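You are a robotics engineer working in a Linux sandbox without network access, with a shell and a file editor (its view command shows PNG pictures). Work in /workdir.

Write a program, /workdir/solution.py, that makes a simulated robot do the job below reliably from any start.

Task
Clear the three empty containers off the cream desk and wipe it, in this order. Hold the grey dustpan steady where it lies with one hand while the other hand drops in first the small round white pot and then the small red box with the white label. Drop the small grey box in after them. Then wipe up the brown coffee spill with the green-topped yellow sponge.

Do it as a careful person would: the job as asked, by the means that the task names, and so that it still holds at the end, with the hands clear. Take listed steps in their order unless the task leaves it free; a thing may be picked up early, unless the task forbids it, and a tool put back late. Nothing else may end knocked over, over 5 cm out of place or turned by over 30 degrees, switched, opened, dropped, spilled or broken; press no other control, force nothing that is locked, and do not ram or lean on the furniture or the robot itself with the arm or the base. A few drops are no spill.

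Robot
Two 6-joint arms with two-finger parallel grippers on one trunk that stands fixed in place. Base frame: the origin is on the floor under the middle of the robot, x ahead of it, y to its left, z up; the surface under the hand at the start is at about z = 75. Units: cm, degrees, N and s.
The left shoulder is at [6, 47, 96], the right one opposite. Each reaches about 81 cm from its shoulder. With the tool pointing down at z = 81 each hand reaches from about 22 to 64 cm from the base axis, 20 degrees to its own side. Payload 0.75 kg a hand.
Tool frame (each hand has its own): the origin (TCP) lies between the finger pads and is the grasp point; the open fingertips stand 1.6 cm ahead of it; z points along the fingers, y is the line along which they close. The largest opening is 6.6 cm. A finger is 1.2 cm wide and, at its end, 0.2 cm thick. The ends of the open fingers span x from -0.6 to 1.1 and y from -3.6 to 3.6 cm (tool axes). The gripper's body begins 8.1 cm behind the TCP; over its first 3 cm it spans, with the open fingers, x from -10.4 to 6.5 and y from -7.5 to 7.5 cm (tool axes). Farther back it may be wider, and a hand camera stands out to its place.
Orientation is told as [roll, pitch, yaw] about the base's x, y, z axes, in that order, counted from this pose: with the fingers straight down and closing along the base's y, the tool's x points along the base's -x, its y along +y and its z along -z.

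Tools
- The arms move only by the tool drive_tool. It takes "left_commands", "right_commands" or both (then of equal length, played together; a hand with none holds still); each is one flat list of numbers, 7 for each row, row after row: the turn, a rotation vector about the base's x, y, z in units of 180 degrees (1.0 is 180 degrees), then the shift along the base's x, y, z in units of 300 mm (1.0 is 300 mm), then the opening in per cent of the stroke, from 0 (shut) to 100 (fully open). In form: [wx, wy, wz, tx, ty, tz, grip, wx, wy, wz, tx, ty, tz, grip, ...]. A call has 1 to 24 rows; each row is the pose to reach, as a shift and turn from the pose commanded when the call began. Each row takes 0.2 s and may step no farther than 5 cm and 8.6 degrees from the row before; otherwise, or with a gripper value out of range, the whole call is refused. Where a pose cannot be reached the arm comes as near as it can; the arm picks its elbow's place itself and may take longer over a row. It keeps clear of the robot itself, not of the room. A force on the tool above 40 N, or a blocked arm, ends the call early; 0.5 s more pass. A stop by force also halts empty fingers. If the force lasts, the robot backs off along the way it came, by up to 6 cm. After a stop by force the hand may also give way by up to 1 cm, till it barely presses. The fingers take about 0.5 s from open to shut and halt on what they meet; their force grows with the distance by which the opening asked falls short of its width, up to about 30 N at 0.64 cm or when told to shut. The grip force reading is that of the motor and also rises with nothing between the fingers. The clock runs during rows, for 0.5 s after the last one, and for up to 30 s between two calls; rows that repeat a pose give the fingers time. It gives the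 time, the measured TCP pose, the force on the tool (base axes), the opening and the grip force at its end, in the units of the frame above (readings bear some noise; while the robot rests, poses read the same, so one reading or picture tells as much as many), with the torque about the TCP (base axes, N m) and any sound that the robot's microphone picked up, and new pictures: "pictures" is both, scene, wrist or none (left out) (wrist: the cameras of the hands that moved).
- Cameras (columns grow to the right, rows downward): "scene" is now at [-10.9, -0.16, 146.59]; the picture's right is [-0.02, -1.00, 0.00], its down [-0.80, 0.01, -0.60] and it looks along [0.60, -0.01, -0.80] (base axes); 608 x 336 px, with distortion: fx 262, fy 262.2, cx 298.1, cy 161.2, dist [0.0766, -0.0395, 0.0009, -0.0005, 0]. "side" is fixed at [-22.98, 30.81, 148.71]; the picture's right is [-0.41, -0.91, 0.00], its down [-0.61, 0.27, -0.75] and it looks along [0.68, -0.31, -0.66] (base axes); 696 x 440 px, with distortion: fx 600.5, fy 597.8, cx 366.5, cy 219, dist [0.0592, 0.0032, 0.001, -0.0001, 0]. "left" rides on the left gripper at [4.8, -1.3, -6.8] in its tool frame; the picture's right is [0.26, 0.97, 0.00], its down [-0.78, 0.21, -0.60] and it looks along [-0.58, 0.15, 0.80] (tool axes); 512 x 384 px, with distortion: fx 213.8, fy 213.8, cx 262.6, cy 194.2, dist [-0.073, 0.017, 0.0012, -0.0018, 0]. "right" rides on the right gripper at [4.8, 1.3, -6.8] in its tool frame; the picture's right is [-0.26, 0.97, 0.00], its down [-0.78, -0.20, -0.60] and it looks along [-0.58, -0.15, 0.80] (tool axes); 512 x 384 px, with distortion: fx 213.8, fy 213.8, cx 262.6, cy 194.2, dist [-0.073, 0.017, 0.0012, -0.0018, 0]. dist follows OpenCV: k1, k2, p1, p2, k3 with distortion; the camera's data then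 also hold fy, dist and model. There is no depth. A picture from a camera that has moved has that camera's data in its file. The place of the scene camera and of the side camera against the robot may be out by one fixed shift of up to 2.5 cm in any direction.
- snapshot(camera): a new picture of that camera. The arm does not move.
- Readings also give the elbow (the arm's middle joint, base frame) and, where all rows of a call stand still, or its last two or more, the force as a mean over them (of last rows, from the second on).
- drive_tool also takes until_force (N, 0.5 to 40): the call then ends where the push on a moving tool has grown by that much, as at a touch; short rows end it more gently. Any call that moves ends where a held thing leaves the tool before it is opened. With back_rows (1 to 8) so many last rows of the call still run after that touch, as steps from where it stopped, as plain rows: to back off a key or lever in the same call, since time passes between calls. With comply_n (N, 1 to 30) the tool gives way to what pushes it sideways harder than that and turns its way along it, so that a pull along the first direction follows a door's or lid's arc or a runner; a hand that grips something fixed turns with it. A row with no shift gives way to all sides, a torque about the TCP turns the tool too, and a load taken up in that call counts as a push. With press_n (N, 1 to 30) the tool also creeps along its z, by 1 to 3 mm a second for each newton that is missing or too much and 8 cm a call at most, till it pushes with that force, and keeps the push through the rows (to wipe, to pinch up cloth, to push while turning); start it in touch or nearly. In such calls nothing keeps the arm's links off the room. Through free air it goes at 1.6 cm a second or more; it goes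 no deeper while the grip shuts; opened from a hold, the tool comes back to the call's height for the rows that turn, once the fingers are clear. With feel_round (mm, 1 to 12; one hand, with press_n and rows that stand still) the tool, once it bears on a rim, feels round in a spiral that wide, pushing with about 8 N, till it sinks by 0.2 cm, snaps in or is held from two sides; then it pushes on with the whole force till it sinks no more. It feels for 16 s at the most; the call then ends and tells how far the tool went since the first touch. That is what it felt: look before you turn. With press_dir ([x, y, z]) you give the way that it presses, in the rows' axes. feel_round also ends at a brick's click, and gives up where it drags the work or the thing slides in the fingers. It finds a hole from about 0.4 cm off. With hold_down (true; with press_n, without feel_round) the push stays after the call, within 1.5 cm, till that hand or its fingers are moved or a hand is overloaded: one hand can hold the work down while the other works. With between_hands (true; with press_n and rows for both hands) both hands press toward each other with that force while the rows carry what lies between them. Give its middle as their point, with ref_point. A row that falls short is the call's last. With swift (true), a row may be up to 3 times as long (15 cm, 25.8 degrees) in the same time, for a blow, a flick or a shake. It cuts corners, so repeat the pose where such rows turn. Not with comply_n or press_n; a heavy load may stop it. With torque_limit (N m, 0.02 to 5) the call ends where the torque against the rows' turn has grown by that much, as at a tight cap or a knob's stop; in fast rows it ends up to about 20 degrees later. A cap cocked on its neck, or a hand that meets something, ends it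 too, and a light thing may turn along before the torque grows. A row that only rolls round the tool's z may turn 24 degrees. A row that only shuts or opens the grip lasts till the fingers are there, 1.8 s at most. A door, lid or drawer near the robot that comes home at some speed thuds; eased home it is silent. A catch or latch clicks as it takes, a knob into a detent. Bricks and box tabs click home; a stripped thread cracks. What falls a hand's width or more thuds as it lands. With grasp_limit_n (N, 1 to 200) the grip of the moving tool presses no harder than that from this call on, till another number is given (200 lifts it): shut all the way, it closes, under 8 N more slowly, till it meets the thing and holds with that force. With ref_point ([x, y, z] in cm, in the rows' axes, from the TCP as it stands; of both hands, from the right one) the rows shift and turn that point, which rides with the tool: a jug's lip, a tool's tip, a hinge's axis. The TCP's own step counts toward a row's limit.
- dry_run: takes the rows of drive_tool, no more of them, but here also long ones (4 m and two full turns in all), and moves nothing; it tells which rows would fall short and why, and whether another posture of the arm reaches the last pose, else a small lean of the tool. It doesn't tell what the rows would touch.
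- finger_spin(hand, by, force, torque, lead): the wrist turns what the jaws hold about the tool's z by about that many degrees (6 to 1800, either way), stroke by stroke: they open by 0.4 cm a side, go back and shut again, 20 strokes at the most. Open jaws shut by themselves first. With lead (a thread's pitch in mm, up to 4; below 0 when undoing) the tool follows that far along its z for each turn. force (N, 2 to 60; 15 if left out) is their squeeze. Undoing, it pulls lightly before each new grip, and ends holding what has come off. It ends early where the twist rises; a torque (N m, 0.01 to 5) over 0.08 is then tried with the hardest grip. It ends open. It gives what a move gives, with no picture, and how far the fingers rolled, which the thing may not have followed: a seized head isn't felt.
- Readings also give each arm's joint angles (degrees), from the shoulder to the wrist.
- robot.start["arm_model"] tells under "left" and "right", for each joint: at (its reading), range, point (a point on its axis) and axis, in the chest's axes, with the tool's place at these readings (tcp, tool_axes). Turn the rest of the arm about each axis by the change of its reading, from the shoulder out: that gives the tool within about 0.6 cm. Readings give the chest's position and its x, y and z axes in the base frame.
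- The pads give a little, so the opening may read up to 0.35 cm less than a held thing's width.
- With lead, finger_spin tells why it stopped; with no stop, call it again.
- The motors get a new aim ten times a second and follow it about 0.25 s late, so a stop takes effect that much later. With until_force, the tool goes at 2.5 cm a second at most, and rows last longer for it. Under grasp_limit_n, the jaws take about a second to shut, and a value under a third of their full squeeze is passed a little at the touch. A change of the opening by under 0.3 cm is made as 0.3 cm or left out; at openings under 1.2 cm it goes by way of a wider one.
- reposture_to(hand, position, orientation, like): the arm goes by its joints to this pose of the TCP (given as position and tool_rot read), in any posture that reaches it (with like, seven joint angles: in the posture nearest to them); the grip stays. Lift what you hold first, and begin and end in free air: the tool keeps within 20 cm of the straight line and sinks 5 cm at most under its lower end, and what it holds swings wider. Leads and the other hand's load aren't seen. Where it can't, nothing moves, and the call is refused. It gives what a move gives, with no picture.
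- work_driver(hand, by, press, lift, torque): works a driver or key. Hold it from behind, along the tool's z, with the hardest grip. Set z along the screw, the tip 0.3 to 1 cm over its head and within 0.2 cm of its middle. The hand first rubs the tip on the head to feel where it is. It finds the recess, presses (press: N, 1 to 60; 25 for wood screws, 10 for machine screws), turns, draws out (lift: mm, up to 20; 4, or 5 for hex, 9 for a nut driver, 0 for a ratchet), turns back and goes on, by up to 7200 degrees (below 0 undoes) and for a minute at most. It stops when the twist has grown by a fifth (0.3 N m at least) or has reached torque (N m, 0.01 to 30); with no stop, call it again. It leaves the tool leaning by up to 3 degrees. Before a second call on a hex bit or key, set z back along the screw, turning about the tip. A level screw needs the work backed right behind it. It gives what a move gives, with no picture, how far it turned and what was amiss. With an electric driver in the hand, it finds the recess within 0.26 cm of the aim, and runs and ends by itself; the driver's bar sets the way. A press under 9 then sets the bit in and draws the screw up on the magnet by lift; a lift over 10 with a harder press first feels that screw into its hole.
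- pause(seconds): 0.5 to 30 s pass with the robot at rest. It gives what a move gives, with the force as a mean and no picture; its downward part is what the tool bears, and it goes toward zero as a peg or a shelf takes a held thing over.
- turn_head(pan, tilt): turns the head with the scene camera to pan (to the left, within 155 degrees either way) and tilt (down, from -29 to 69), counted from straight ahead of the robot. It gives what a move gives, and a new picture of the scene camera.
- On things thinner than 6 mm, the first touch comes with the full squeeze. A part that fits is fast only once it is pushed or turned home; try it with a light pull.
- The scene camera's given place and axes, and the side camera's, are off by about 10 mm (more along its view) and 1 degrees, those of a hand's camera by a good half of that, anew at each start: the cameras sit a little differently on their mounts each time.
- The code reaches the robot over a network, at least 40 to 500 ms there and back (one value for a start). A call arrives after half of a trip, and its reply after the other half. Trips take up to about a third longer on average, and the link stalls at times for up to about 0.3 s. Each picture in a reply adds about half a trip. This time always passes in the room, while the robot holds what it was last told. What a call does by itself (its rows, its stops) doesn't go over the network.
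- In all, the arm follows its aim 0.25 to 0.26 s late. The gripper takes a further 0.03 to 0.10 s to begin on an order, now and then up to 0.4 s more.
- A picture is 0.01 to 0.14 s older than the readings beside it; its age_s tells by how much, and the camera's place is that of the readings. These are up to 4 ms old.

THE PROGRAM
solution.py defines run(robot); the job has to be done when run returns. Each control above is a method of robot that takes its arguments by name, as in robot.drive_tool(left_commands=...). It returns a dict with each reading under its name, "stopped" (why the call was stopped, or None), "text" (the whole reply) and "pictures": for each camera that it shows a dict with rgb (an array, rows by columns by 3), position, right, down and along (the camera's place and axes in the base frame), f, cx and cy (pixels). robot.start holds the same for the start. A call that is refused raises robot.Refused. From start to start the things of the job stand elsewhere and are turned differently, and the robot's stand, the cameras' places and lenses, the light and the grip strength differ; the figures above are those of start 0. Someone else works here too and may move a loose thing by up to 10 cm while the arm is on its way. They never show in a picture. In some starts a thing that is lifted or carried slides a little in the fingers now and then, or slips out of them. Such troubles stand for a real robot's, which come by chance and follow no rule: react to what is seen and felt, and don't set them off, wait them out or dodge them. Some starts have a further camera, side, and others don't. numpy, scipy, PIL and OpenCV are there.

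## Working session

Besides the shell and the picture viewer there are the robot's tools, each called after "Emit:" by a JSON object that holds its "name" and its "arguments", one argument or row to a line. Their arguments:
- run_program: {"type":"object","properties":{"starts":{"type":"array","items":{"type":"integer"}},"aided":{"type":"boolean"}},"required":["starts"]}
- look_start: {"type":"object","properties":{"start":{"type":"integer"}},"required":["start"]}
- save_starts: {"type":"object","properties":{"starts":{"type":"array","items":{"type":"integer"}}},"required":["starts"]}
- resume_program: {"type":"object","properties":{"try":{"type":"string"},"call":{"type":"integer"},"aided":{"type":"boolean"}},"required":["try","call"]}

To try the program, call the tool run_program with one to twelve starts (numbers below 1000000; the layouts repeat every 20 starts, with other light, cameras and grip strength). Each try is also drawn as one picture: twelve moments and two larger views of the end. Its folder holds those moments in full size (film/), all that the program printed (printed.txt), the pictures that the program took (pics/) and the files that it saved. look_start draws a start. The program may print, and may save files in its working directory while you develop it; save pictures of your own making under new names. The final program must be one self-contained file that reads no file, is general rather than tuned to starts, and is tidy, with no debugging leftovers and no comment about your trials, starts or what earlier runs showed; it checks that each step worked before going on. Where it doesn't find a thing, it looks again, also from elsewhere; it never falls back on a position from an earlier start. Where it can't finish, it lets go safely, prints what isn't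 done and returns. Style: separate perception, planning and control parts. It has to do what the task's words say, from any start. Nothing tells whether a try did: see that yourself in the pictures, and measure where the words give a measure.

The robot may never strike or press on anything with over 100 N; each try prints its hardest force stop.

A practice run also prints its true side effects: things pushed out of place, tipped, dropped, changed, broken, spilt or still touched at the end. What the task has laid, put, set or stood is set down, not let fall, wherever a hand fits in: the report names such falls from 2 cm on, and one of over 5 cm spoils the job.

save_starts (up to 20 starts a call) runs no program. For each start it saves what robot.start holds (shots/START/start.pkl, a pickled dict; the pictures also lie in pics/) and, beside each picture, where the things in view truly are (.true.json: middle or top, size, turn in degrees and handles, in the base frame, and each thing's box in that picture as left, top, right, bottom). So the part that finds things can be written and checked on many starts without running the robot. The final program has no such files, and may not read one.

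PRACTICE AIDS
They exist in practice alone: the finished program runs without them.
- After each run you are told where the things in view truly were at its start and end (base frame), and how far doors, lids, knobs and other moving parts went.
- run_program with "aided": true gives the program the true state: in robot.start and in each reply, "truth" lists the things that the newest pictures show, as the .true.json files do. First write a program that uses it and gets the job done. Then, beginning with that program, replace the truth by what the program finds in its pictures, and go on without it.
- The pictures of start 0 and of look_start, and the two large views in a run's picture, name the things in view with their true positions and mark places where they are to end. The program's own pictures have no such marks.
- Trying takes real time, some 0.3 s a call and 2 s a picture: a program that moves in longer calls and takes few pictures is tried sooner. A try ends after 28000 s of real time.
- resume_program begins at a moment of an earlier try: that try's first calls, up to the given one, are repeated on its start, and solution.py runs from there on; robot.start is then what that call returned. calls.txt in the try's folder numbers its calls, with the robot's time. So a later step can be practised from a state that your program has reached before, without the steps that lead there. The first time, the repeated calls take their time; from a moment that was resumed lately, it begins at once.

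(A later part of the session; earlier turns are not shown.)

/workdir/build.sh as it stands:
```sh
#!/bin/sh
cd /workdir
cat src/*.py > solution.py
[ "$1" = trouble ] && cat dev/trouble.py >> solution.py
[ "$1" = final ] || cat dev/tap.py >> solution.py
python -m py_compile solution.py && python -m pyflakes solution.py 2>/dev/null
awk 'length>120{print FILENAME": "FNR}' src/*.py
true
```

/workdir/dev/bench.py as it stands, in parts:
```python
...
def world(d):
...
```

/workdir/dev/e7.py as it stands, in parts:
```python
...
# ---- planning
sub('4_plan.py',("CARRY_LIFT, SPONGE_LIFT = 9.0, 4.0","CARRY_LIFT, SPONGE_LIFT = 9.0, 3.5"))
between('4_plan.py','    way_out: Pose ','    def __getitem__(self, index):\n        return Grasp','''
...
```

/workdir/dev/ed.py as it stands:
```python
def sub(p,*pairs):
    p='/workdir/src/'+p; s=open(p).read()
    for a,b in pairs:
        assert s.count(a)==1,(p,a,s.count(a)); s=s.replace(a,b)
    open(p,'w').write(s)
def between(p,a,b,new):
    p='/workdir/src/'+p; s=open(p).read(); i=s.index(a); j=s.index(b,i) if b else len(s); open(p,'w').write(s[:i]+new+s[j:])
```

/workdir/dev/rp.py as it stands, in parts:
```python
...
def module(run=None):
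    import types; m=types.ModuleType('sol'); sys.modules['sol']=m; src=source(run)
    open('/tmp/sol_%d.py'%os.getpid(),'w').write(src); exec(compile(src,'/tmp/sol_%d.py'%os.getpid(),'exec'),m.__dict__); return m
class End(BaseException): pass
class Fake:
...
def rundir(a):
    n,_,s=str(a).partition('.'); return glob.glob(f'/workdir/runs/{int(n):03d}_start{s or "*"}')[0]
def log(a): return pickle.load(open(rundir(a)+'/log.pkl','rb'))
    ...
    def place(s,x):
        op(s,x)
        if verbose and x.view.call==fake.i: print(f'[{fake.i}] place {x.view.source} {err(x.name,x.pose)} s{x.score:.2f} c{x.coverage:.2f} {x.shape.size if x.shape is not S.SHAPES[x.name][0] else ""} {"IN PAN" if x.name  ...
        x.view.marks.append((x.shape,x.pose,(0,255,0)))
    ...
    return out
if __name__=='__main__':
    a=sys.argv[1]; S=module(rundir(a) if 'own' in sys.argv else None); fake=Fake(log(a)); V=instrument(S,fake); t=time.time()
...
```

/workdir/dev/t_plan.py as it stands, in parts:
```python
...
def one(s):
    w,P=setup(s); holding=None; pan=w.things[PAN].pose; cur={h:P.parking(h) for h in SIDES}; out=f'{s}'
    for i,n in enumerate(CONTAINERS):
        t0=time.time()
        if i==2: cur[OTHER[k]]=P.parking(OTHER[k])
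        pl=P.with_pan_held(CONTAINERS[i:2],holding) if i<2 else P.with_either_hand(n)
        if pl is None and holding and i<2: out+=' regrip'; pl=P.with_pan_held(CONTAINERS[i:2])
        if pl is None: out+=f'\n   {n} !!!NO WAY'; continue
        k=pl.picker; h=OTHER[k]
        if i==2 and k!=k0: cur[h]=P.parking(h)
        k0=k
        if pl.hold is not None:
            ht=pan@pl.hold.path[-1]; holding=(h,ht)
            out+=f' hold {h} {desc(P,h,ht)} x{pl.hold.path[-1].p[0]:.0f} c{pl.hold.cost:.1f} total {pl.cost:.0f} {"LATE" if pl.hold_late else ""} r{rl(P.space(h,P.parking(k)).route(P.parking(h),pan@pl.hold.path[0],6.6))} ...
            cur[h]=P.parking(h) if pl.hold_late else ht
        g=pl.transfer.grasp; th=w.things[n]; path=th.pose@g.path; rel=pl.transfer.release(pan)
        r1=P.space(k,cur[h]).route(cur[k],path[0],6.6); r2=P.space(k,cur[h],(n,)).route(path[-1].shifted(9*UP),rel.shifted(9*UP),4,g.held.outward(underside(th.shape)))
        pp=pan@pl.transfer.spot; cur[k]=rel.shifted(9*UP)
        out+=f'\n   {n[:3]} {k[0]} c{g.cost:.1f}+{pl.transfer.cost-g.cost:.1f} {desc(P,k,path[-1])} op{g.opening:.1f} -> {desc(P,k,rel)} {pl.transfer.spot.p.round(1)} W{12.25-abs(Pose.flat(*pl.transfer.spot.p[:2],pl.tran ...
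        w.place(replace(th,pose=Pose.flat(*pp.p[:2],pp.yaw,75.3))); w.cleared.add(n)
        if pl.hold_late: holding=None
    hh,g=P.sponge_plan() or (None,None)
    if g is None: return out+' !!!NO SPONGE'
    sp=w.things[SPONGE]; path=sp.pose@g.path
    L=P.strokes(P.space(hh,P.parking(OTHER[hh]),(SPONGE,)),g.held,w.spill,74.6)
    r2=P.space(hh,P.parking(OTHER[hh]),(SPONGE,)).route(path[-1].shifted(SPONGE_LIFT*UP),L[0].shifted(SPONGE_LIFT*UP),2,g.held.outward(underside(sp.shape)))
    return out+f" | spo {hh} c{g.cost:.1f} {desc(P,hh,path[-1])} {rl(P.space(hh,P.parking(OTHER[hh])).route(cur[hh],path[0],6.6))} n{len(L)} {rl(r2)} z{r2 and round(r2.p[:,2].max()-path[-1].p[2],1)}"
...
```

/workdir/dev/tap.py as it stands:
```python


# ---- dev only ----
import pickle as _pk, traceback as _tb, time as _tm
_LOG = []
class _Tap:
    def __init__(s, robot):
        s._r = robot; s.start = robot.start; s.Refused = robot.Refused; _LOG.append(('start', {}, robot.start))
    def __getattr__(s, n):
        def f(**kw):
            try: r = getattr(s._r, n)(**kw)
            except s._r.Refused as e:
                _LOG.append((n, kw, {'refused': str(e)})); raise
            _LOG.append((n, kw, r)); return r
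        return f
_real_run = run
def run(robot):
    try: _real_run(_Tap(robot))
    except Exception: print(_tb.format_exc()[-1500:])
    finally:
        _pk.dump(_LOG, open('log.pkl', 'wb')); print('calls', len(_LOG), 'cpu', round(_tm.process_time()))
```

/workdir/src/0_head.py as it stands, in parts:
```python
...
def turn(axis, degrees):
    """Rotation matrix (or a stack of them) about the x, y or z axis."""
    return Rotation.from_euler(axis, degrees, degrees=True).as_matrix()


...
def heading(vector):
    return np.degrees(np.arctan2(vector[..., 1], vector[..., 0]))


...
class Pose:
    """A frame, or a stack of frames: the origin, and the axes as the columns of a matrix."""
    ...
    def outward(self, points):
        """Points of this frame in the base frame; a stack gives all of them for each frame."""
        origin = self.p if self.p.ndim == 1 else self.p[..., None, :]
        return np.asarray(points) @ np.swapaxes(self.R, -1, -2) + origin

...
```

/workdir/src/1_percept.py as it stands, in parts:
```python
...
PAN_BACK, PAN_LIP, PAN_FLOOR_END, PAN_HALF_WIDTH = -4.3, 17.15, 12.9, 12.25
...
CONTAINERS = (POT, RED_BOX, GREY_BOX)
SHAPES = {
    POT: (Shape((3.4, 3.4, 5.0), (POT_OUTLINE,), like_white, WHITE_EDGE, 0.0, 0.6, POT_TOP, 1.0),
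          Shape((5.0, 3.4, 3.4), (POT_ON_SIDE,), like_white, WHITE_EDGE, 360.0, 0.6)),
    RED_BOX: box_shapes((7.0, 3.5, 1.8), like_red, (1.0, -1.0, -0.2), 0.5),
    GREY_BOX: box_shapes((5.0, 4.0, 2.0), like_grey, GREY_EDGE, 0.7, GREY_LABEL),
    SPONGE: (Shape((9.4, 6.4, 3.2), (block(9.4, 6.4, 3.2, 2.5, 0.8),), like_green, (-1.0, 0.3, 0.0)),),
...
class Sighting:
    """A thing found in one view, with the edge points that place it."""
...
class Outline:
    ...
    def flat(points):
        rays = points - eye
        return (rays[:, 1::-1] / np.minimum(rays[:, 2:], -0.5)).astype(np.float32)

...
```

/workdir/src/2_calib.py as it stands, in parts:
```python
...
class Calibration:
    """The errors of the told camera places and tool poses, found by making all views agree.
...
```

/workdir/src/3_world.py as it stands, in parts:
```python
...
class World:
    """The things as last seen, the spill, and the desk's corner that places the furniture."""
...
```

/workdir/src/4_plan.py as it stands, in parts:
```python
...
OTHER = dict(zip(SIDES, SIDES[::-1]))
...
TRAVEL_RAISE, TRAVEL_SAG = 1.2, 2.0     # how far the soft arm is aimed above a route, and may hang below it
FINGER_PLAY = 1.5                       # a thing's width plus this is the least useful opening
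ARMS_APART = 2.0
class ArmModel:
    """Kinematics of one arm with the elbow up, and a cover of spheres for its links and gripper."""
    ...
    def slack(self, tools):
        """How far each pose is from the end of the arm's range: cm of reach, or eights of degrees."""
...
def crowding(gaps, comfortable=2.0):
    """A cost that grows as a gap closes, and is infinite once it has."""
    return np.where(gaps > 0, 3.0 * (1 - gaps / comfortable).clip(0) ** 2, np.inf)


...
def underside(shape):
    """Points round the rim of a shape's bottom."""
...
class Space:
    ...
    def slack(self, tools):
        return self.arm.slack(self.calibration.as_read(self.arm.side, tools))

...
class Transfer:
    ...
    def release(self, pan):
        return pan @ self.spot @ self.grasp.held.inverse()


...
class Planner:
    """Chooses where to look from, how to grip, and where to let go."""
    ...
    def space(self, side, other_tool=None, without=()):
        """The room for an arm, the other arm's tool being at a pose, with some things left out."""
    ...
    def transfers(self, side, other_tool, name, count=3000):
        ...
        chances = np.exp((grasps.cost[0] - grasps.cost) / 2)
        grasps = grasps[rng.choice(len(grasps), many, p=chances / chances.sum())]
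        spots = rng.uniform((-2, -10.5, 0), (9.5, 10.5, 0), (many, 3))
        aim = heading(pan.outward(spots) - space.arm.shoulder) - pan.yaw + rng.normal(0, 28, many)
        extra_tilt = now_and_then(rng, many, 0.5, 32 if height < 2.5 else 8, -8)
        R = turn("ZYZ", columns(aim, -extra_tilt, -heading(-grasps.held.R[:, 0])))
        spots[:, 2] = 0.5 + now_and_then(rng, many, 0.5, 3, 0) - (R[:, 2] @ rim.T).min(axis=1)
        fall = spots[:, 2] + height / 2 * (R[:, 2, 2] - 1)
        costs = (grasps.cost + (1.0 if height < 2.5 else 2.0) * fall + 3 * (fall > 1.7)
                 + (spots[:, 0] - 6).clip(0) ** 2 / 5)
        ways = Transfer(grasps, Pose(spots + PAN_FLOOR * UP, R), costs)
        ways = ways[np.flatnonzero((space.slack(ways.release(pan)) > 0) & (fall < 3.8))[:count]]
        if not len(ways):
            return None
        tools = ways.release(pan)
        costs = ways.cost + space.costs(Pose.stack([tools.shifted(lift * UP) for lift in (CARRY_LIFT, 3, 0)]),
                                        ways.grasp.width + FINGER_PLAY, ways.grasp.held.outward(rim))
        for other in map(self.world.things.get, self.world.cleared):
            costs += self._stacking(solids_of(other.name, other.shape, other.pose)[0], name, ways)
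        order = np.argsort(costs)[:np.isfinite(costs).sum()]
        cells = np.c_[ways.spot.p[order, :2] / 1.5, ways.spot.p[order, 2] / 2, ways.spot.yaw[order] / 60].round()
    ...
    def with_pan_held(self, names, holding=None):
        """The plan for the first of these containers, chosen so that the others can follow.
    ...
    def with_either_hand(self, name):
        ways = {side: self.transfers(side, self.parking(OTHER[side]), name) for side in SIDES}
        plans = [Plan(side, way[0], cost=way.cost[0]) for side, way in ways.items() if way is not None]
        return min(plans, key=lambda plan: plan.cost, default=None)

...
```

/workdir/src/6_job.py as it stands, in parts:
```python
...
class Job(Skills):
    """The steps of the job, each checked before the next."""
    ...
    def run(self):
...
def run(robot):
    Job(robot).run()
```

Emit:
{"name": "run_program", "arguments": {
  "starts": [214,217],
  "aided": true
}}

```text
start 214: the program ran to its end; ended at 226 s after 153 calls; force stops 0; side effects: none; picture: runs/027_start214/film.png
truly, at the start (base frame, cm): dustpan middle [37.0, -21.0, 78.2], turned 9.0 degrees; tablet pot middle [48.2, 5.8, 77.5], turned -146.0 degrees; spare parts box middle [36.8, 0.2, 75.9], turned -84.0 degrees; washer box middle [63.3, 17.7, 76.0], turned 50.0 degrees; sponge middle [49.6, 16.5, 76.6]; alcohol spray bottle trigger middle [39.7, 30.5, 94.5], turned to -0.0 degrees (shut 0.0, open 20.0); alcohol spray bottle middle [40.2, 33.5, 87.0], turned 80.0 degrees; short stack detector power switch middle [35.0, 44.0, 91.8], turned to -7.0 degrees (shut -7.0, open 7.0); degasser power switch middle [35.0, 44.9, 104.9], turned to -7.0 degrees (shut -7.0, open 7.0); short stack detector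 zero key middle [35.3, 48.0, 93.6], slid to -0.0 (shut 0.0, open 0.3); short stack detector lamp key middle [35.3, 48.0, 91.4], slid to -0.0 (shut 0.0, open 0.3); short stack pump power switch middle [35.0, 44.0, 78.2], turned to -7.0 degrees (shut -7.0, open 7.0); printer power switch middle [66.1, -0.5, 119.8], turned to 7.0 degrees (shut -7.0, open 7.0); short stack pump test key middle [35.3, 48.0, 80.0], slid to -0.0 (shut 0.0, open 0.3); short stack pump run key middle [35.3, 48.0, 77.8], slid to -0.0 (shut 0.0, open 0.3); desk drawer middle [45.3, -4.5, 61.0], slid to 0.0 (shut 0.0, open 30.0)
truly, at the end (base frame, cm): dustpan middle [36.7, -20.7, 78.2], turned 12.0 degrees; tablet pot middle [36.6, -11.8, 77.9], turned -166.0 degrees; spare parts box middle [46.0, -8.7, 77.2], turned -87.0 degrees; washer box middle [41.3, -15.9, 76.4], turned 14.0 degrees; sponge middle [50.4, 15.9, 76.6]; degasser power switch middle [35.0, 44.9, 104.9], turned to -7.0 degrees (shut -7.0, open 7.0); alcohol spray bottle trigger middle [39.7, 30.5, 94.5], turned to -0.0 degrees (shut 0.0, open 20.0); short stack detector power switch middle [35.0, 44.0, 91.8], turned to -7.0 degrees (shut -7.0, open 7.0); alcohol spray bottle middle [40.2, 33.5, 87.0], turned 80.0 degrees; short stack detector door middle [36.1, 63.3, 95.1], turned to 0.0 degrees (shut 0.0, open 115.0); short stack pump power switch middle [35.0, 44.0, 78.2], turned to -7.0 degrees (shut -7.0, open 7.0)
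truly, parts that move: alcohol spray bottle trigger turns from 0 (shut) to 20 (open) degrees: -0 at the start, -0 to -0 on the way, -0 at the end; short stack detector power switch turns from -7 (shut) to 7 (open) degrees: -7 at the start, -7 to -7 on the way, -7 at the end; degasser power switch turns from -7 (shut) to 7 (open) degrees: -7 at the start, -7 to -7 on the way, -7 at the end; short stack detector zero key slides from 0 (shut) to 3 (open) mm: -0 at the start, -0 to -0 on the way, -0 at the end; short stack detector lamp key slides from 0 (shut) to 3 (open) mm: -0 at the start, -0 to -0 on the way, -0 at the end; short stack pump power switch turns from -7 (shut) to 7 (open) degrees: -7 at the start, -7 to -7 on the way, -7 at the end; printer power switch turns from -7 (shut) to 7 (open) degrees: 7 at the start, 7 to 7 on the way, 7 at the end; short stack pump test key slides from 0 (shut) to 3 (open) mm: -0 at the start, -0 to -0 on the way, -0 at the end
Done.
calls 154 cpu 26

start 217: the program ran to its end; ended at 263 s after 154 calls; force stops 0; side effects: none; picture: runs/027_start217/film.png
truly, at the start (base frame, cm): dustpan middle [41.5, -17.0, 78.2], turned -155.0 degrees; tablet pot middle [45.6, 7.7, 77.5], turned -80.0 degrees; spare parts box middle [31.1, 7.1, 75.9], turned -56.0 degrees; washer box middle [62.5, 7.0, 76.0], turned -17.0 degrees; sponge middle [49.1, 19.7, 76.6]; alcohol spray bottle trigger middle [39.7, 30.5, 94.5], turned to -0.0 degrees (shut 0.0, open 20.0); degasser power switch middle [35.0, 44.9, 104.9], turned to -7.0 degrees (shut -7.0, open 7.0); alcohol spray bottle middle [40.2, 33.5, 87.0], turned 80.0 degrees; short stack detector power switch middle [35.0, 44.0, 91.8], turned to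 -7.0 degrees (shut -7.0, open 7.0); short stack detector zero key middle [35.3, 48.0, 93.6], slid to -0.0 (shut 0.0, open 0.3); short stack detector lamp key middle [35.3, 48.0, 91.4], slid to -0.0 (shut 0.0, open 0.3); printer power switch middle [66.1, -0.5, 119.8], turned to 7.0 degrees (shut -7.0, open 7.0); short stack pump power switch middle [35.0, 44.0, 78.2], turned to -7.0 degrees (shut -7.0, open 7.0); short stack pump test key middle [35.3, 48.0, 80.0], slid to -0.0 (shut 0.0, open 0.3); desk drawer middle [45.3, -4.5, 61.0], slid to 0.0 (shut 0.0, open 30.0); short stack pump run key middle [35.3, 48.0, 77.8], slid to -0.0 (shut 0.0, open 0.3)
truly, at the end (base frame, cm): dustpan middle [41.3, -16.8, 78.2], turned -155.0 degrees; tablet pot middle [29.9, -11.4, 77.9], turned -129.0 degrees; spare parts box middle [37.4, -11.7, 76.3], turned -48.0 degrees; washer box middle [31.4, -16.2, 76.4], turned -71.0 degrees; sponge middle [49.6, 20.3, 76.6]; degasser power switch middle [35.0, 44.9, 104.9], turned to -7.0 degrees (shut -7.0, open 7.0); alcohol spray bottle trigger middle [39.7, 30.5, 94.5], turned to -0.0 degrees (shut 0.0, open 20.0); short stack detector power switch middle [35.0, 44.0, 91.8], turned to -7.0 degrees (shut -7.0, open 7.0); alcohol spray bottle middle [40.2, 33.5, 87.0], turned 80.0 degrees; short stack detector door middle [36.1, 63.3, 95.1], turned to 0.0 degrees (shut 0.0, open 115.0)
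truly, parts that move: alcohol spray bottle trigger turns from 0 (shut) to 20 (open) degrees: -0 at the start, -0 to -0 on the way, -0 at the end; degasser power switch turns from -7 (shut) to 7 (open) degrees: -7 at the start, -7 to -7 on the way, -7 at the end; short stack detector power switch turns from -7 (shut) to 7 (open) degrees: -7 at the start, -7 to -7 on the way, -7 at the end; short stack detector zero key slides from 0 (shut) to 3 (open) mm: -0 at the start, -0 to -0 on the way, -0 at the end; short stack detector lamp key slides from 0 (shut) to 3 (open) mm: -0 at the start, -0 to -0 on the way, -0 at the end; printer power switch turns from -7 (shut) to 7 (open) degrees: 7 at the start, 7 to 7 on the way, 7 at the end; short stack pump power switch turns from -7 (shut) to 7 (open) degrees: -7 at the start, -7 to -7 on the way, -7 at the end; short stack pump test key slides from 0 (shut) to 3 (open) mm: -0 at the start, -0 to -0 on the way, -0 at the end
Done.
calls 155 cpu 24
```

```bash
cd /workdir; export OMP_NUM_THREADS=1 OPENBLAS_NUM_THREADS=1; cat > dev/t_spot.py <<'E'
"""planned spots of logged runs (own source), and for comparison what the current source would plan there"""
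import sys; sys.path.insert(0,'/workdir/dev')
from rp import *
import io,contextlib
for a in sys.argv[1:]:
    S=module(rundir(a)); fake=Fake(log(a)); out=[]; op=S.Job.plan_for
    def pf(s,name):
        p=op(s,name)
        if p is not None:
            t=p.transfer; W=12.25-abs(S.Pose.flat(*t.spot.p[:2],t.spot.yaw).outward(S.underside(s.world.things[name].shape))[:,1]).max()
            out.append(f'{name[:3]} {p.picker[0]} {t.spot.p.round(1)} W{W:.1f} c{t.cost:.1f}/{p.cost:.0f}')
        return p
    S.Job.plan_for=pf
    try:
        with contextlib.redirect_stdout(io.StringIO()): S.run(fake)
    except End as e: out.append('END')
    print(a,' | '.join(out),flush=True)
E
python dev/t_spot.py 27.214 27.217 24.117 24.108 23.116
```

```text
27.214 whi l [1.9 8.5 0.8] W2.1 c7.9/42 | red l [8.6 9.6 1.7] W-0.9 c8.9/26 | gre l [5.1 4.3 4. ] W5.2 c17.8/18
27.217 whi l [ 8.4 -8.8  0.8] W1.8 c4.2/23 | red l [ 1.6 -6.1  1.9] W2.3 c7.3/17 | gre l [ 8.9 -4.8  0.8] W5.2 c9.7/10
24.117 whi l [ 3.1 -6.4  0.9] W4.1 c3.4/24 | red l [ 9.  -7.4  1.9] W0.9 c7.1/19 | gre l [ 4.5 -0.3  1.9] W9.8 c11.0/11 | END
24.108 whi r [5.2 7.8 0.9] W2.8 c2.3/39 | red r [6.6 0.3 0.8] W8.0 c1.1/36 | gre r [ 2.6 -6.5  0.8] W2.9 c9.2/9
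23.116 whi l [3.5 8.7 1. ] W1.8 c2.8/21 | red l [8.1 4.8 1.7] W3.6 c7.0/18 | gre l [3.1 1.9 3.7] W7.7 c10.7/11
```

```bash
cd /workdir; export OMP_NUM_THREADS=1 OPENBLAS_NUM_THREADS=1; cat > /tmp/e.py <<'E'
import sys; sys.path.insert(0,'/workdir/dev')
from ed import *
sub('4_plan.py',("""        costs = (grasps.cost + (1.0 if height < 2.5 else 2.0) * fall + 3 * (fall > 1.7)
                 + (spots[:, 0] - 6).clip(0) ** 2 / 5)
""","""        footprints = Pose(spots, turn("z", aim - heading(-grasps.held.R[:, 0]))).outward(rim)
        off_walls = PAN_HALF_WIDTH - abs(footprints[..., 1]).max(axis=1) - WALL_ROOM
        costs = (grasps.cost + (1.0 if height < 2.5 else 2.0) * fall + 3 * (fall > 1.7)
                 + (spots[:, 0] - 6).clip(0) ** 2 / 5 + crowding(off_walls, 1.0))
"""),("""        ways = ways[np.flatnonzero((space.slack(ways.release(pan)) > 0) & (fall < 3.8))[:count]]
""","""        ways = ways[np.flatnonzero((space.slack(ways.release(pan)) > 0) & (fall < 3.8) & (off_walls > 0))[:count]]
"""),("FINGER_PLAY = 1.5 ","WALL_ROOM = 1.4                         # containers come down at least this far inside the dustpan's sides\nFINGER_PLAY = 1.5 "))
E
python /tmp/e.py; sed -n 1,12p src/4_plan.py; sed -i 's/    w,P=setup(s); holding=None;/    w,P=setup(s); P.rng=np.random.default_rng(int(os.environ.get("SEED",0))); holding=None;/' dev/t_plan.py; for s in 0 1 2 3; do SEED=$s python dev/t_plan.py > /tmp/plan_$s.txt 2>&1; done; for f in old 0 1 2 3; do echo "$f: bad $(grep -c '!!!' /tmp/plan_$f.txt) late $(grep -c LATE /tmp/plan_$f.txt) regrip $(grep -c regrip /tmp/plan_$f.txt) W $(grep -o 'W[-0-9.]*' /tmp/plan_$f.txt | tr -d W | sort -n | head -5 | tr '\n' ' ') totals $(grep -o 'total [0-9]*' /tmp/plan_$f.txt | cut -c7- | tr '\n' ' ')"; done; grep -h -A3 "^14 " /tmp/plan_[0-3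].txt | cut -c1-110
```

```text
# ======================================================================================
# Planning
# ======================================================================================

SIDES = ("left", "right")
OTHER = dict(zip(SIDES, SIDES[::-1]))
LOOK_DISTANCES = (9.0, 4.5)             # how far short of a grip the hand stops to look
CARRY_LIFT, SPONGE_LIFT = 9.0, 3.5
TRAVEL_RAISE, TRAVEL_SAG = 1.2, 2.0     # how far the soft arm is aimed above a route, and may hang below it
WALL_ROOM = 1.4                         # containers come down at least this far inside the dustpan's sides
old: bad 0 late 1 regrip 0 W 1.2 1.2 1.3 1.5 1.7  totals 15 24 9 26 20 32 31 37 18 17 21 17 20 44 28 13 20 22 13 31 
0: bad 0 late 1 regrip 0 W 1.7 2.0 2.1 2.2 2.2  totals 15 23 9 28 19 32 30 37 18 17 21 17 20 44 27 13 20 23 13 31 
1: bad 0 late 1 regrip 0 W 1.7 2.0 2.1 2.1 2.2  totals 15 22 10 25 19 44 32 38 17 16 21 17 19 44 29 13 21 23 14 32 
2: bad 0 late 1 regrip 0 W 1.6 2.0 2.1 2.2 2.3  totals 15 23 9 27 19 32 32 37 17 17 20 17 20 45 29 13 20 23 13 35 
3: bad 0 late 2 regrip 0 W 1.7 2.0 2.2 2.2 2.2  totals 15 21 9 26 18 32 31 37 35 18 21 16 20 45 29 13 21 23 14 34 
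14 hold left [ 73 -89  -9  41] x-12 c12.1 total 27  r22
   whi r c1.3+2.2 [68 -2 33  0] op6.6 -> [45 35 25  0] [ 6.5 -4.9  1. ] W5.7 19 11 t5
   red r c0.4+0.6 [57 39  1  0] op6.6 -> [ 46 -12   1   0] [4.7 3.5 0.8] W5.9 12 12 t1
   gre l c5.9+11.8 [ 64 -13  22  12] op6.6 -> [ 67 -12  32   0] [1.8 7.9 4. ] W1.7 19 15 t1 | spo left c0.7 [5
--
14 hold left [ 73 -89  -9  41] x-12 c12.1 total 29  r22
   whi r c1.2+2.2 [68 -2 35  0] op6.6 -> [46 36 35  0] [5.6 1.9 0.8] W8.7 19 10 t5
   red r c0.3+0.8 [56 39 12  0] op6.6 -> [42 -3 12  0] [ 4.3 -5.4  1. ] W4.1 9 12 t1
   gre l c8.0+4.2 [ 64  68  31 -12] op6.6 -> [ 69 -13  31   0] [5.  7.5 0.8] W2.4 19 18 t1 | spo left c0.7 [50
--
14 hold left [ 73 -89  -9  41] x-12 c12.1 total 29  r22
   whi r c1.3+2.3 [68 -1 31  0] op6.6 -> [51 44 31  0] [6.6 8.2 0.8] W2.4 19 10 t5
   red r c0.3+0.5 [57 39  6  0] op6.6 -> [44  5  6  0] [ 5.9 -3.8  0.8] W5.2 7 12 t1
   gre l c6.7+11.4 [ 65 -11  21  13] op6.6 -> [71 -1 42  0] [1.4 3.2 3.9] W6.1 19 16 t1 | spo left c0.7 [50  7
--
14 hold left [ 73 -89  -9  41] x-12 c12.1 total 29  r22
   whi r c1.6+2.1 [68 14 31  0] op6.6 -> [46 36 30  0] [ 6.6 -2.1  0.8] W8.5 19 10 t4
   red r c0.3+0.7 [56 39  8  0] op6.6 -> [49  3  8  0] [6.7 5.7 0.8] W3.1 11 9 t1
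   gre l c8.6+13.3 [64 68 37 -7] op6.6 -> [68 11 38  0] [1.6 7.6 3.4] W1.7 19 16 t1 | spo left c0.7 [50  7  0 
```

```bash
cd /workdir; export OMP_NUM_THREADS=1 OPENBLAS_NUM_THREADS=1; cat > dev/t_chain.py <<'E'
"""plans of the current source from the state that a logged run had at its first plan"""
import sys; sys.path.insert(0,'/workdir/dev')
from rp import *
import io,contextlib,copy
from dataclasses import replace
def one(a):
    O=module(rundir(a)); fake=Fake(log(a)); J=[]
    def pf(s,name): J.append(s); raise End('x')
    O.Job.plan_for=pf
    try:
        with contextlib.redirect_stdout(io.StringIO()): O.run(fake)
    except End as e: pass
    if not J: return a+' no plan reached'
    S=module(); j=J[0]; res=[]
    cv=lambda p:S.Pose(p.p,p.R)
    for seed in (0,1):
        w=S.World(); w.corner=j.world.corner
        for n,t in j.world.things.items(): w.place(S.Sighting(n,S.SHAPES[n][0],cv(t.pose),None))
        arms={h:S.ArmModel(h,fake.start) for h in S.SIDES}; cal=S.Calibration({h:arms[h].shoulder for h in S.SIDES}); cal.errors=j.calibration.errors
        P=S.Planner(arms,cal,w); P.rng=np.random.default_rng(seed); holding=None; pan=w.things[S.PAN].pose; out=[]
        for i,n in enumerate(S.CONTAINERS):
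            p=P.with_pan_held(S.CONTAINERS[i:2],holding) if i<2 else P.with_either_hand(n)
            if p is None and i<2: out.append('REGRIP'); p=P.with_pan_held(S.CONTAINERS[i:2]) or P.with_pan_held(S.CONTAINERS[i:i+1])
            if p is None: out.append('!!!NO WAY'); continue
            if p.hold is not None: holding=None if p.hold_late else (S.OTHER[p.picker],pan@p.hold.path[-1])
            t=p.transfer; th=w.things[n]; W=12.25-abs(S.Pose.flat(*t.spot.p[:2],t.spot.yaw).outward(S.underside(th.shape))[:,1]).max()
            out.append(f'{p.picker[0]}{"L" if p.hold_late else ""} {t.spot.p.round(1)} W{W:.1f} c{p.cost:.0f}')
            pp=pan@t.spot; w.place(replace(th,pose=S.Pose.flat(*pp.p[:2],pp.yaw,75.3))); w.cleared.add(n)
        res.append(a+' '+' | '.join(out))
    return '\n'.join(res)
if __name__=='__main__':
    from multiprocessing import Pool
    with Pool(2) as p:
        for o in p.imap(one,sys.argv[1:]): print(o,flush=True)
E
time python dev/t_chain.py 27.214 27.217 20.54 19.14 24.108 21.41 21.63 21.65 21.67 21.69 21.71 21.73 20.66 19.15
```

```text
27.214 l [1.9 8.5 0.8] W2.1 c42 | l [8.6 6.  3.8] W2.4 c31 | l [4.  4.3 4.1] W4.8 c20
27.214 l [6.4 8.4 0.8] W2.1 c40 | l [1.8 3.3 3.9] W5.1 c35 | l [7.5 3.6 4.1] W5.7 c22
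27.217 l [ 3.2 -8.7  0.8] W1.9 c24 | l [ 9.5 -3.4  2.1] W5.3 c19 | l [ 3.1 -2.8  2.5] W6.8 c12
27.217 l [ 2.4 -8.1  1.5] W2.5 c23 | l [ 9.1 -5.9  2. ] W2.7 c19 | l [ 1.9 -3.2  1.8] W6.3 c12
20.54 l [2.5 8.  0.9] W2.6 c42 | l [8.6 6.  3.8] W2.4 c33 | l [3.7 1.9 3.7] W7.3 c20
20.54 l [7.6 8.2 0.8] W2.3 c40 | l [1.4 6.2 3.6] W2.3 c35 | l [8.5 3.4 3.7] W6.1 c25
19.14 l [1.5 8.5 1.3] W2.1 c42 | l [3.7 2.6 3.6] W5.7 c31 | l [8.6 7.  1.7] W2.8 c15
19.14 l [7.3 8.7 1. ] W1.9 c40 | l [1.1 3.8 3.7] W4.6 c33 | l [7.3 4.2 2.1] W5.4 c21
24.108 rL [5.2 7.8 0.9] W2.8 c38 | rL [8.2 0.8 0.8] W7.5 c36 | r [ 1.7 -2.3  0.8] W7.6 c8
24.108 rL [4.5 7.9 1. ] W2.8 c38 | rL [ 7.3 -0.4  0.8] W8.2 c36 | r [ 1.6 -3.9  1.3] W6.2 c9
21.41 l [3.6 8.4 1.7] W2.2 c26 | l [8.9 5.8 1.3] W3.0 c15 | l [ 6.7 -2.3  1.2] W6.9 c11
21.41 l [5.2 8.5 0.8] W2.0 c23 | l [ 8.8 -0.6  1. ] W7.8 c17 | l [2.3 4.8 1.9] W4.2 c10
21.63 l [ 6.5 -7.1  0.8] W3.4 c9 | l [ 7.6 -0.   0.8] W8.6 c6 | l [3.8 6.5 0.8] W2.7 c4
21.63 l [ 6.3 -7.2  0.9] W3.4 c10 | l [6.8 0.3 0.8] W8.2 c6 | l [5.  7.1 0.9] W2.7 c5
21.65 l [ 6.5 -8.3  0.8] W2.2 c18 | l [6.9 0.5 1.4] W7.8 c15 | r [ 1.7 -0.9  1.2] W8.1 c8
21.65 l [ 6.7 -7.5  0.8] W3.1 c19 | l [9.  0.9 2. ] W7.5 c16 | r [1.8 1.9 0.8] W7.4 c6
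21.67 l [7.6 7.9 0.8] W2.7 c32 | l [2.  6.1 1.6] W2.7 c20 | r [ 7.8 -1.   1.1] W8.1 c9
21.67 l [7.3 8.4 0.9] W2.1 c33 | l [2.7 6.2 3.7] W2.4 c20 | r [ 7.7 -1.   1. ] W8.6 c8
21.69 l [ 3.2 -8.3  0.9] W2.4 c18 | l [ 8.6 -4.7  0.9] W3.7 c14 | l [6.  2.5 1.4] W7.1 c6
21.69 l [ 3.9 -8.6  0.8] W2.0 c17 | l [ 9.4 -5.7  1.3] W2.8 c14 | l [6.4 1.7 1. ] W8.3 c6
21.71 l [ 7.7 -7.5  0.8] W3.0 c16 | l [7.5 1.1 1.6] W7.4 c10 | l [ 2.9 -4.9  1.1] W4.3 c4
21.71 l [ 6.7 -8.   0.8] W2.6 c17 | l [7.9 2.  1.2] W6.3 c11 | l [ 2.  -3.5  1.8] W5.8 c6
21.73 l [6.5 8.3 1. ] W2.3 c43 | l [6.5 1.6 3.9] W6.8 c31 | l [1.4 6.2 3.4] W2.9 c13
21.73 l [3.2 7.3 1. ] W3.3 c42 | l [9.1 7.2 3.8] W2.3 c32 | l [ 1.6 -0.2  3.5] W8.9 c15
20.66 l [7.7 8.1 1. ] W2.5 c48 | l [3.1 5.3 1.7] W3.5 c35 | l [ 2.2 -3.   3.9] W6.0 c24
20.66 l [1.6 7.7 1.7] W2.9 c46 | l [7.5 6.9 2.6] W1.9 c37 | l [2.3 0.8 4.1] W8.3 c22
19.15 l [ 7.8 -5.3  0.8] W5.3 c14 | l [7.3 3.8 0.8] W4.5 c12 | l [ 2.9 -3.2  1.7] W5.9 c9
19.15 l [ 7.9 -5.9  0.8] W4.7 c14 | l [7.2 3.2 0.8] W5.4 c11 | l [ 2.9 -4.5  1.1] W4.6 c8
real	3m18.763s
user	6m20.187s
sys	0m4.559s
```

```bash
cd /workdir; ./build.sh; md5sum solution.py
```

```text
6a3407a4ea22d7fa4fbc9834105baf45  solution.py
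```

Emit:
{"name": "run_program", "arguments": {
  "starts": [214,207,114],
  "aided": true
}}

```text
start 214: the program ran to its end; ended at 224 s after 149 calls; force stops 0; side effects: none; picture: runs/028_start214/film.png
truly, at the start (base frame, cm): dustpan middle [37.0, -21.0, 78.2], turned 9.0 degrees; tablet pot middle [48.2, 5.8, 77.5], turned -146.0 degrees; spare parts box middle [36.8, 0.2, 75.9], turned -84.0 degrees; washer box middle [63.3, 17.7, 76.0], turned 50.0 degrees; sponge middle [49.6, 16.5, 76.6]; alcohol spray bottle trigger middle [39.7, 30.5, 94.5], turned to -0.0 degrees (shut 0.0, open 20.0); alcohol spray bottle middle [40.2, 33.5, 87.0], turned 80.0 degrees; short stack detector power switch middle [35.0, 44.0, 91.8], turned to -7.0 degrees (shut -7.0, open 7.0); degasser power switch middle [35.0, 44.9, 104.9], turned to -7.0 degrees (shut -7.0, open 7.0); short stack detector zero key middle [35.3, 48.0, 93.6], slid to -0.0 (shut 0.0, open 0.3); short stack detector lamp key middle [35.3, 48.0, 91.4], slid to -0.0 (shut 0.0, open 0.3); short stack pump power switch middle [35.0, 44.0, 78.2], turned to -7.0 degrees (shut -7.0, open 7.0); printer power switch middle [66.1, -0.5, 119.8], turned to 7.0 degrees (shut -7.0, open 7.0); short stack pump test key middle [35.3, 48.0, 80.0], slid to -0.0 (shut 0.0, open 0.3); short stack pump run key middle [35.3, 48.0, 77.8], slid to -0.0 (shut 0.0, open 0.3); desk drawer middle [45.3, -4.5, 61.0], slid to 0.0 (shut 0.0, open 30.0)
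truly, at the end (base frame, cm): dustpan middle [36.8, -20.7, 78.2], turned 11.0 degrees; tablet pot middle [37.0, -12.2, 77.9], turned -163.0 degrees; spare parts box middle [44.5, -13.2, 76.3], turned -60.0 degrees; washer box middle [40.0, -16.2, 76.4], turned 26.0 degrees; sponge middle [50.4, 16.1, 76.6]; degasser power switch middle [35.0, 44.9, 104.9], turned to -7.0 degrees (shut -7.0, open 7.0); alcohol spray bottle trigger middle [39.7, 30.5, 94.5], turned to -0.0 degrees (shut 0.0, open 20.0); short stack detector power switch middle [35.0, 44.0, 91.8], turned to -7.0 degrees (shut -7.0, open 7.0); alcohol spray bottle middle [40.2, 33.5, 87.0], turned 80.0 degrees; short stack detector door middle [36.1, 63.3, 95.1], turned to 0.0 degrees (shut 0.0, open 115.0); short stack pump power switch middle [35.0, 44.0, 78.2], turned to -7.0 degrees (shut -7.0, open 7.0)
truly, parts that move: alcohol spray bottle trigger turns from 0 (shut) to 20 (open) degrees: -0 at the start, -0 to -0 on the way, -0 at the end; short stack detector power switch turns from -7 (shut) to 7 (open) degrees: -7 at the start, -7 to -7 on the way, -7 at the end; degasser power switch turns from -7 (shut) to 7 (open) degrees: -7 at the start, -7 to -7 on the way, -7 at the end; short stack detector zero key slides from 0 (shut) to 3 (open) mm: -0 at the start, -0 to -0 on the way, -0 at the end; short stack detector lamp key slides from 0 (shut) to 3 (open) mm: -0 at the start, -0 to -0 on the way, -0 at the end; short stack pump power switch turns from -7 (shut) to 7 (open) degrees: -7 at the start, -7 to -7 on the way, -7 at the end; printer power switch turns from -7 (shut) to 7 (open) degrees: 7 at the start, 7 to 7 on the way, 7 at the end; short stack pump test key slides from 0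 (shut) to 3 (open) mm: -0 at the start, -0 to -0 on the way, -0 at the end
Done.
calls 150 cpu 27

start 207: the program ran to its end; ended at 779 s after 358 calls; force stops 0; side effects: sponge was laid on the spill, not wiped over it; picture: runs/028_start207/film.png
truly, at the start (base frame, cm): dustpan middle [39.8, -16.0, 78.2], turned -8.0 degrees; tablet pot middle [45.6, 7.5, 77.5], turned 93.0 degrees; spare parts box middle [34.1, 3.6, 75.9], turned -112.0 degrees; washer box middle [51.9, 6.0, 76.0], turned 171.0 degrees; sponge middle [49.9, 21.1, 76.6]; alcohol spray bottle trigger middle [34.7, 30.5, 94.5], turned to -0.0 degrees (shut 0.0, open 20.0); alcohol spray bottle middle [35.2, 33.5, 87.0], turned 80.0 degrees; degasser power switch middle [30.0, 44.9, 104.9], turned to -7.0 degrees (shut -7.0, open 7.0); short stack detector power switch middle [30.0, 44.0, 91.8], turned to -7.0 degrees (shut -7.0, open 7.0); short stack detector zero key middle [30.3, 48.0, 93.6], slid to -0.0 (shut 0.0, open 0.3); printer power switch middle [61.1, -0.5, 119.8], turned to 7.0 degrees (shut -7.0, open 7.0); short stack pump power switch middle [30.0, 44.0, 78.2], turned to -7.0 degrees (shut -7.0, open 7.0); short stack pump test key middle [30.3, 48.0, 80.0], slid to -0.0 (shut 0.0, open 0.3); printer paper tray middle [70.3, 11.5, 117.4], slid to 0.0 (shut 0.0, open 17.0); short stack pump run key middle [30.3, 48.0, 77.8], slid to -0.0 (shut 0.0, open 0.3); spare parts box middle [70.0, -9.5, 118.5], turned -90.0 degrees
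truly, at the end (base frame, cm): dustpan middle [39.7, -16.0, 78.2], turned -8.0 degrees; tablet pot middle [49.5, -9.6, 77.9], turned 48.0 degrees; spare parts box middle [43.2, -11.4, 76.3], turned -58.0 degrees; washer box middle [49.4, -10.0, 81.4], turned 160.0 degrees; sponge middle [49.9, 21.1, 76.6]; alcohol spray bottle trigger middle [34.7, 30.5, 94.5], turned to -0.0 degrees (shut 0.0, open 20.0); short stack detector power switch middle [30.0, 44.0, 91.8], turned to -7.0 degrees (shut -7.0, open 7.0); alcohol spray bottle middle [35.2, 33.5, 87.0], turned 80.0 degrees; computer power key middle [45.9, -49.5, 85.0], slid to -0.0 (shut 0.0, open 0.3); short stack detector door middle [31.1, 63.3, 95.1], turned to 0.0 degrees (shut 0.0, open 115.0); spare leak tray middle [54.1, 53.0, 110.9], turned -129.0 degrees
truly, parts that move: alcohol spray bottle trigger turns from 0 (shut) to 20 (open) degrees: -0 at the start, -0 to -0 on the way, -0 at the end; degasser power switch turns from -7 (shut) to 7 (open) degrees: -7 at the start, -7 to -7 on the way, -7 at the end; short stack detector power switch turns from -7 (shut) to 7 (open) degrees: -7 at the start, -7 to -7 on the way, -7 at the end; short stack detector zero key slides from 0 (shut) to 3 (open) mm: -0 at the start, -0 to -0 on the way, -0 at the end; printer power switch turns from -7 (shut) to 7 (open) degrees: 7 at the start, 7 to 7 on the way, 7 at the end; short stack pump power switch turns from -7 (shut) to 7 (open) degrees: -7 at the start, -7 to -7 on the way, -7 at the end; short stack pump test key slides from 0 (shut) to 3 (open) mm: -0 at the start, -0 to -0 on the way, -0 at the end; printer paper tray slides from 0 (shut) to 170 (open) mm: 0 at the start, 0 to 0 on the way, 0 at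 the end
Setback: the grey box is not held.
Setback: the grey box is not where it was.
Setback: the grey box is not where it was.
Setback: the grey box is not where it was.
Setback: the grey box is not where it was.
Setback: the grey box is not where it was.
Setback: the grey box is not where it was.
Setback: the grey box is not where it was.
Not done: dropping in the grey box, wiping up the spill (too many setbacks).
calls 359 cpu 142

start 114: the program ran to its end; ended at 213 s after 153 calls; force stops 0; side effects: none; picture: runs/028_start114/film.png
truly, at the start (base frame, cm): dustpan middle [37.0, -21.0, 78.2], turned 9.0 degrees; tablet pot middle [48.2, 5.8, 77.5], turned -146.0 degrees; spare parts box middle [36.8, 0.2, 75.9], turned -84.0 degrees; washer box middle [63.3, 17.7, 76.0], turned 50.0 degrees; sponge middle [49.6, 16.5, 76.6]; alcohol spray bottle trigger middle [39.7, 30.5, 94.5], turned to -0.0 degrees (shut 0.0, open 20.0); degasser power switch middle [35.0, 44.9, 104.9], turned to -7.0 degrees (shut -7.0, open 7.0); alcohol spray bottle middle [40.2, 33.5, 87.0], turned 80.0 degrees; short stack detector power switch middle [35.0, 44.0, 91.8], turned to -7.0 degrees (shut -7.0, open 7.0); short stack detector zero key middle [35.3, 48.0, 93.6], slid to -0.0 (shut 0.0, open 0.3); short stack detector lamp key middle [35.3, 48.0, 91.4], slid to -0.0 (shut 0.0, open 0.3); short stack pump power switch middle [35.0, 44.0, 78.2], turned to -7.0 degrees (shut -7.0, open 7.0); printer power switch middle [66.1, -0.5, 119.8], turned to 7.0 degrees (shut -7.0, open 7.0); short stack pump test key middle [35.3, 48.0, 80.0], slid to -0.0 (shut 0.0, open 0.3); desk drawer middle [45.3, -4.5, 61.0], slid to 0.0 (shut 0.0, open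 30.0); short stack pump run key middle [35.3, 48.0, 77.8], slid to -0.0 (shut 0.0, open 0.3)
truly, at the end (base frame, cm): dustpan middle [36.7, -20.9, 78.2], turned 10.0 degrees; tablet pot middle [44.0, -11.7, 77.9], turned -157.0 degrees; spare parts box middle [37.7, -14.2, 76.3], turned -82.0 degrees; washer box middle [43.2, -17.8, 76.4], turned 4.0 degrees; sponge middle [50.4, 15.8, 76.6]; degasser power switch middle [35.0, 44.9, 104.9], turned to -7.0 degrees (shut -7.0, open 7.0); alcohol spray bottle trigger middle [39.7, 30.5, 94.5], turned to -0.0 degrees (shut 0.0, open 20.0); short stack detector power switch middle [35.0, 44.0, 91.8], turned to -7.0 degrees (shut -7.0, open 7.0); short stack detector zero key middle [35.3, 48.0, 93.6], slid to -0.0 (shut 0.0, open 0.3); short stack detector lamp key middle [35.3, 48.0, 91.4], slid to -0.0 (shut 0.0, open 0.3); alcohol spray bottle middle [40.2, 33.5, 87.0], turned 80.0 degrees; computer power key middle [50.9, -49.5, 85.0], slid to -0.0 (shut 0.0, open 0.3); short stack detector door middle [36.1, 63.3, 95.1], turned to 0.0 degrees (shut 0.0, open 115.0); short stack pump test key middle [35.3, 48.0, 80.0], slid to -0.0 (shut 0.0, open 0.3); short stack pump power switch middle [35.0, 44.0, 78.2], turned to -7.0 degrees (shut -7.0, open 7.0); short stack pump run key middle [35.3, 48.0, 77.8], slid to -0.0 (shut 0.0, open 0.3)
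truly, parts that move: alcohol spray bottle trigger turns from 0 (shut) to 20 (open) degrees: -0 at the start, -0 to -0 on the way, -0 at the end; degasser power switch turns from -7 (shut) to 7 (open) degrees: -7 at the start, -7 to -7 on the way, -7 at the end; short stack detector power switch turns from -7 (shut) to 7 (open) degrees: -7 at the start, -7 to -7 on the way, -7 at the end; short stack detector zero key slides from 0 (shut) to 3 (open) mm: -0 at the start, -0 to -0 on the way, -0 at the end; short stack detector lamp key slides from 0 (shut) to 3 (open) mm: -0 at the start, -0 to -0 on the way, -0 at the end; short stack pump power switch turns from -7 (shut) to 7 (open) degrees: -7 at the start, -7 to -7 on the way, -7 at the end; printer power switch turns from -7 (shut) to 7 (open) degrees: 7 at the start, 7 to 7 on the way, 7 at the end; short stack pump test key slides from 0 (shut) to 3 (open) mm: -0 at the start, -0 to -0 on the way, -0 at the end
Done.
calls 154 cpu 23
```

```bash
cd /workdir; export OMP_NUM_THREADS=1 OPENBLAS_NUM_THREADS=1; cat dev/show.py; cat dev/trace.py; python dev/t_spot.py 28.207 2>&1 | cut -c1-400
```

```text
"""python dev/show.py RUN:CALL,CALL ... -> view/a.png"""
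import sys; sys.path.insert(0,'/workdir/dev')
from rp import *
ims=[]
for x in sys.argv[1:]:
    a,cs=x.split(':')
    for c in cs.split(','):
        lo,_,hi=c.partition('-')
        for f in sorted(glob.glob(rundir(a)+'/marked/*.jpg')):
            if int(lo)<=int(f[-7:-4])<=int(hi or lo):
                im=cv2.imread(f); cv2.putText(im,a,(4,34),0,.5,(0,255,255),1); ims.append(im)
n=len(ims); cols=min(n,3 if n<7 else 4); sheet(ims,cols,'/workdir/view/a.png',500 if cols<4 else 400)
"""python dev/trace.py RUN... : replay with the run's own source; writes RUN/trace.txt, view sheets and benchmark data"""
import sys; sys.path.insert(0,'/workdir/dev')
from rp import *
import io,contextlib,inspect
def one(a):
    S=module(rundir(a)); fake=Fake(log(a)); V=instrument(S,fake); out={}; oi=S.View.__init__; of=S.Skills.framed; oc=S.Link._call
    def init(s,pic,*x,**k): oi(s,pic,*x,**k); s.pic=pic; s.truth=dict(fake.truth)
    def framed(j,v):
        v=of(j,v); out[v.call]=dict(run=a,call=v.call,pic=v.pic,source=v.source,camera=(v.camera.p,v.camera.R),hidden=v.hidden>0.5,truth=v.truth,corner=j.world.corner,held=[h.load.name for h in j.hands.values() if h.load]); return v
    def call(s,side,rows,opt):
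        try: return oc(s,side,rows,opt)
        finally:
            if fake.i<len(fake.L):
                r=s.readings; rd=s.read(side); t=rows[-1]; f=r[side+'_force']; fr=sys._getframe(); st=[]
                while fr: st.append(fr.f_code.co_name); fr=fr.f_back
                st=[x for x in st[1:st.index('persist') if 'persist' in st else st.index('leave') if 'leave' in st else 6] if x not in('drive','<lambda>','raise_command','follow','step','travel')][:2]
                print(f"{fake.i:3d} {side[0]} n{len(rows):2d} t{r['t']:4.0f} {rd.p[0]:5.1f} {rd.p[1]:5.1f} {rd.p[2]:5.1f} lag {rd.p[0]-t.p[0]:4.1f} {rd.p[1]-t.p[1]:4.1f} {rd.p[2]-t.p[2]:4.1f} F {f[0]:.0f} {f[1]:.0f} {f[2]:.0f} op {r[side+'_opening']:.2f} g{r[side+'_grip_force']:.0f} {'<'.join(st)} {'OUT' if 'out of reach' in r['text'] else ''} {(r['stopped'] or '')[11:65]}")
    S.View.__init__=init; S.Skills.framed=framed; S.Link._call=call
    with open(rundir(a)+'/trace.txt','w') as f, contextlib.redirect_stdout(f):
        try: S.run(fake)
        except End as e: print('END',e)
    os.makedirs(rundir(a)+'/marked',exist_ok=True)
    for v,im in zip(V,pictures(S,V)): cv2.imwrite(rundir(a)+f'/marked/{v.call:03d}.jpg',im)
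    if fake.truth: pickle.dump(list(out.values()),open(f'/workdir/data/{a}.pkl','wb'))
    return a,open(rundir(a)+'/trace.txt').read().count('END')
if __name__=='__main__':
    from multiprocessing import Pool
    runs=[]
    for a in sys.argv[1:]: runs+=[a] if '.' in a else [f'{a}.{d.split("start")[-1]}' for d in sorted(glob.glob(f'/workdir/runs/{int(a):03d}_*'))]
    with Pool(2,maxtasksperchild=1) as p: print('diverged:',[a for a,e in p.map(one,runs,1) if e])
28.207 whi l [8.4 8.4 0.9] W2.2 c8.1/31 | red l [2.9 5.5 1.9] W3.0 c8.7/19 | gre r [ 8.1 -1.3  1. ] W7.9 c9.1/9 | gre r [ 6.6 -3.7  1.1] W6.0 c7.9/8 | gre r [ 6.6 -2.1  1. ] W7.6 c8.4/8 | gre r [ 7.  -4.9  1.1] W4.4 c7.7/8 | gre r [ 7.2 -2.2  0.8] W7.0 c8.5/8 | gre r [ 8.  -2.9  1.5] W6.7 c8.6/9 | gre r [ 6.9 -4.6  1.2] W5.1 c7.4/7 | gre r [ 6.8 -2.2  1. ] W7.1 c8.6/9
```

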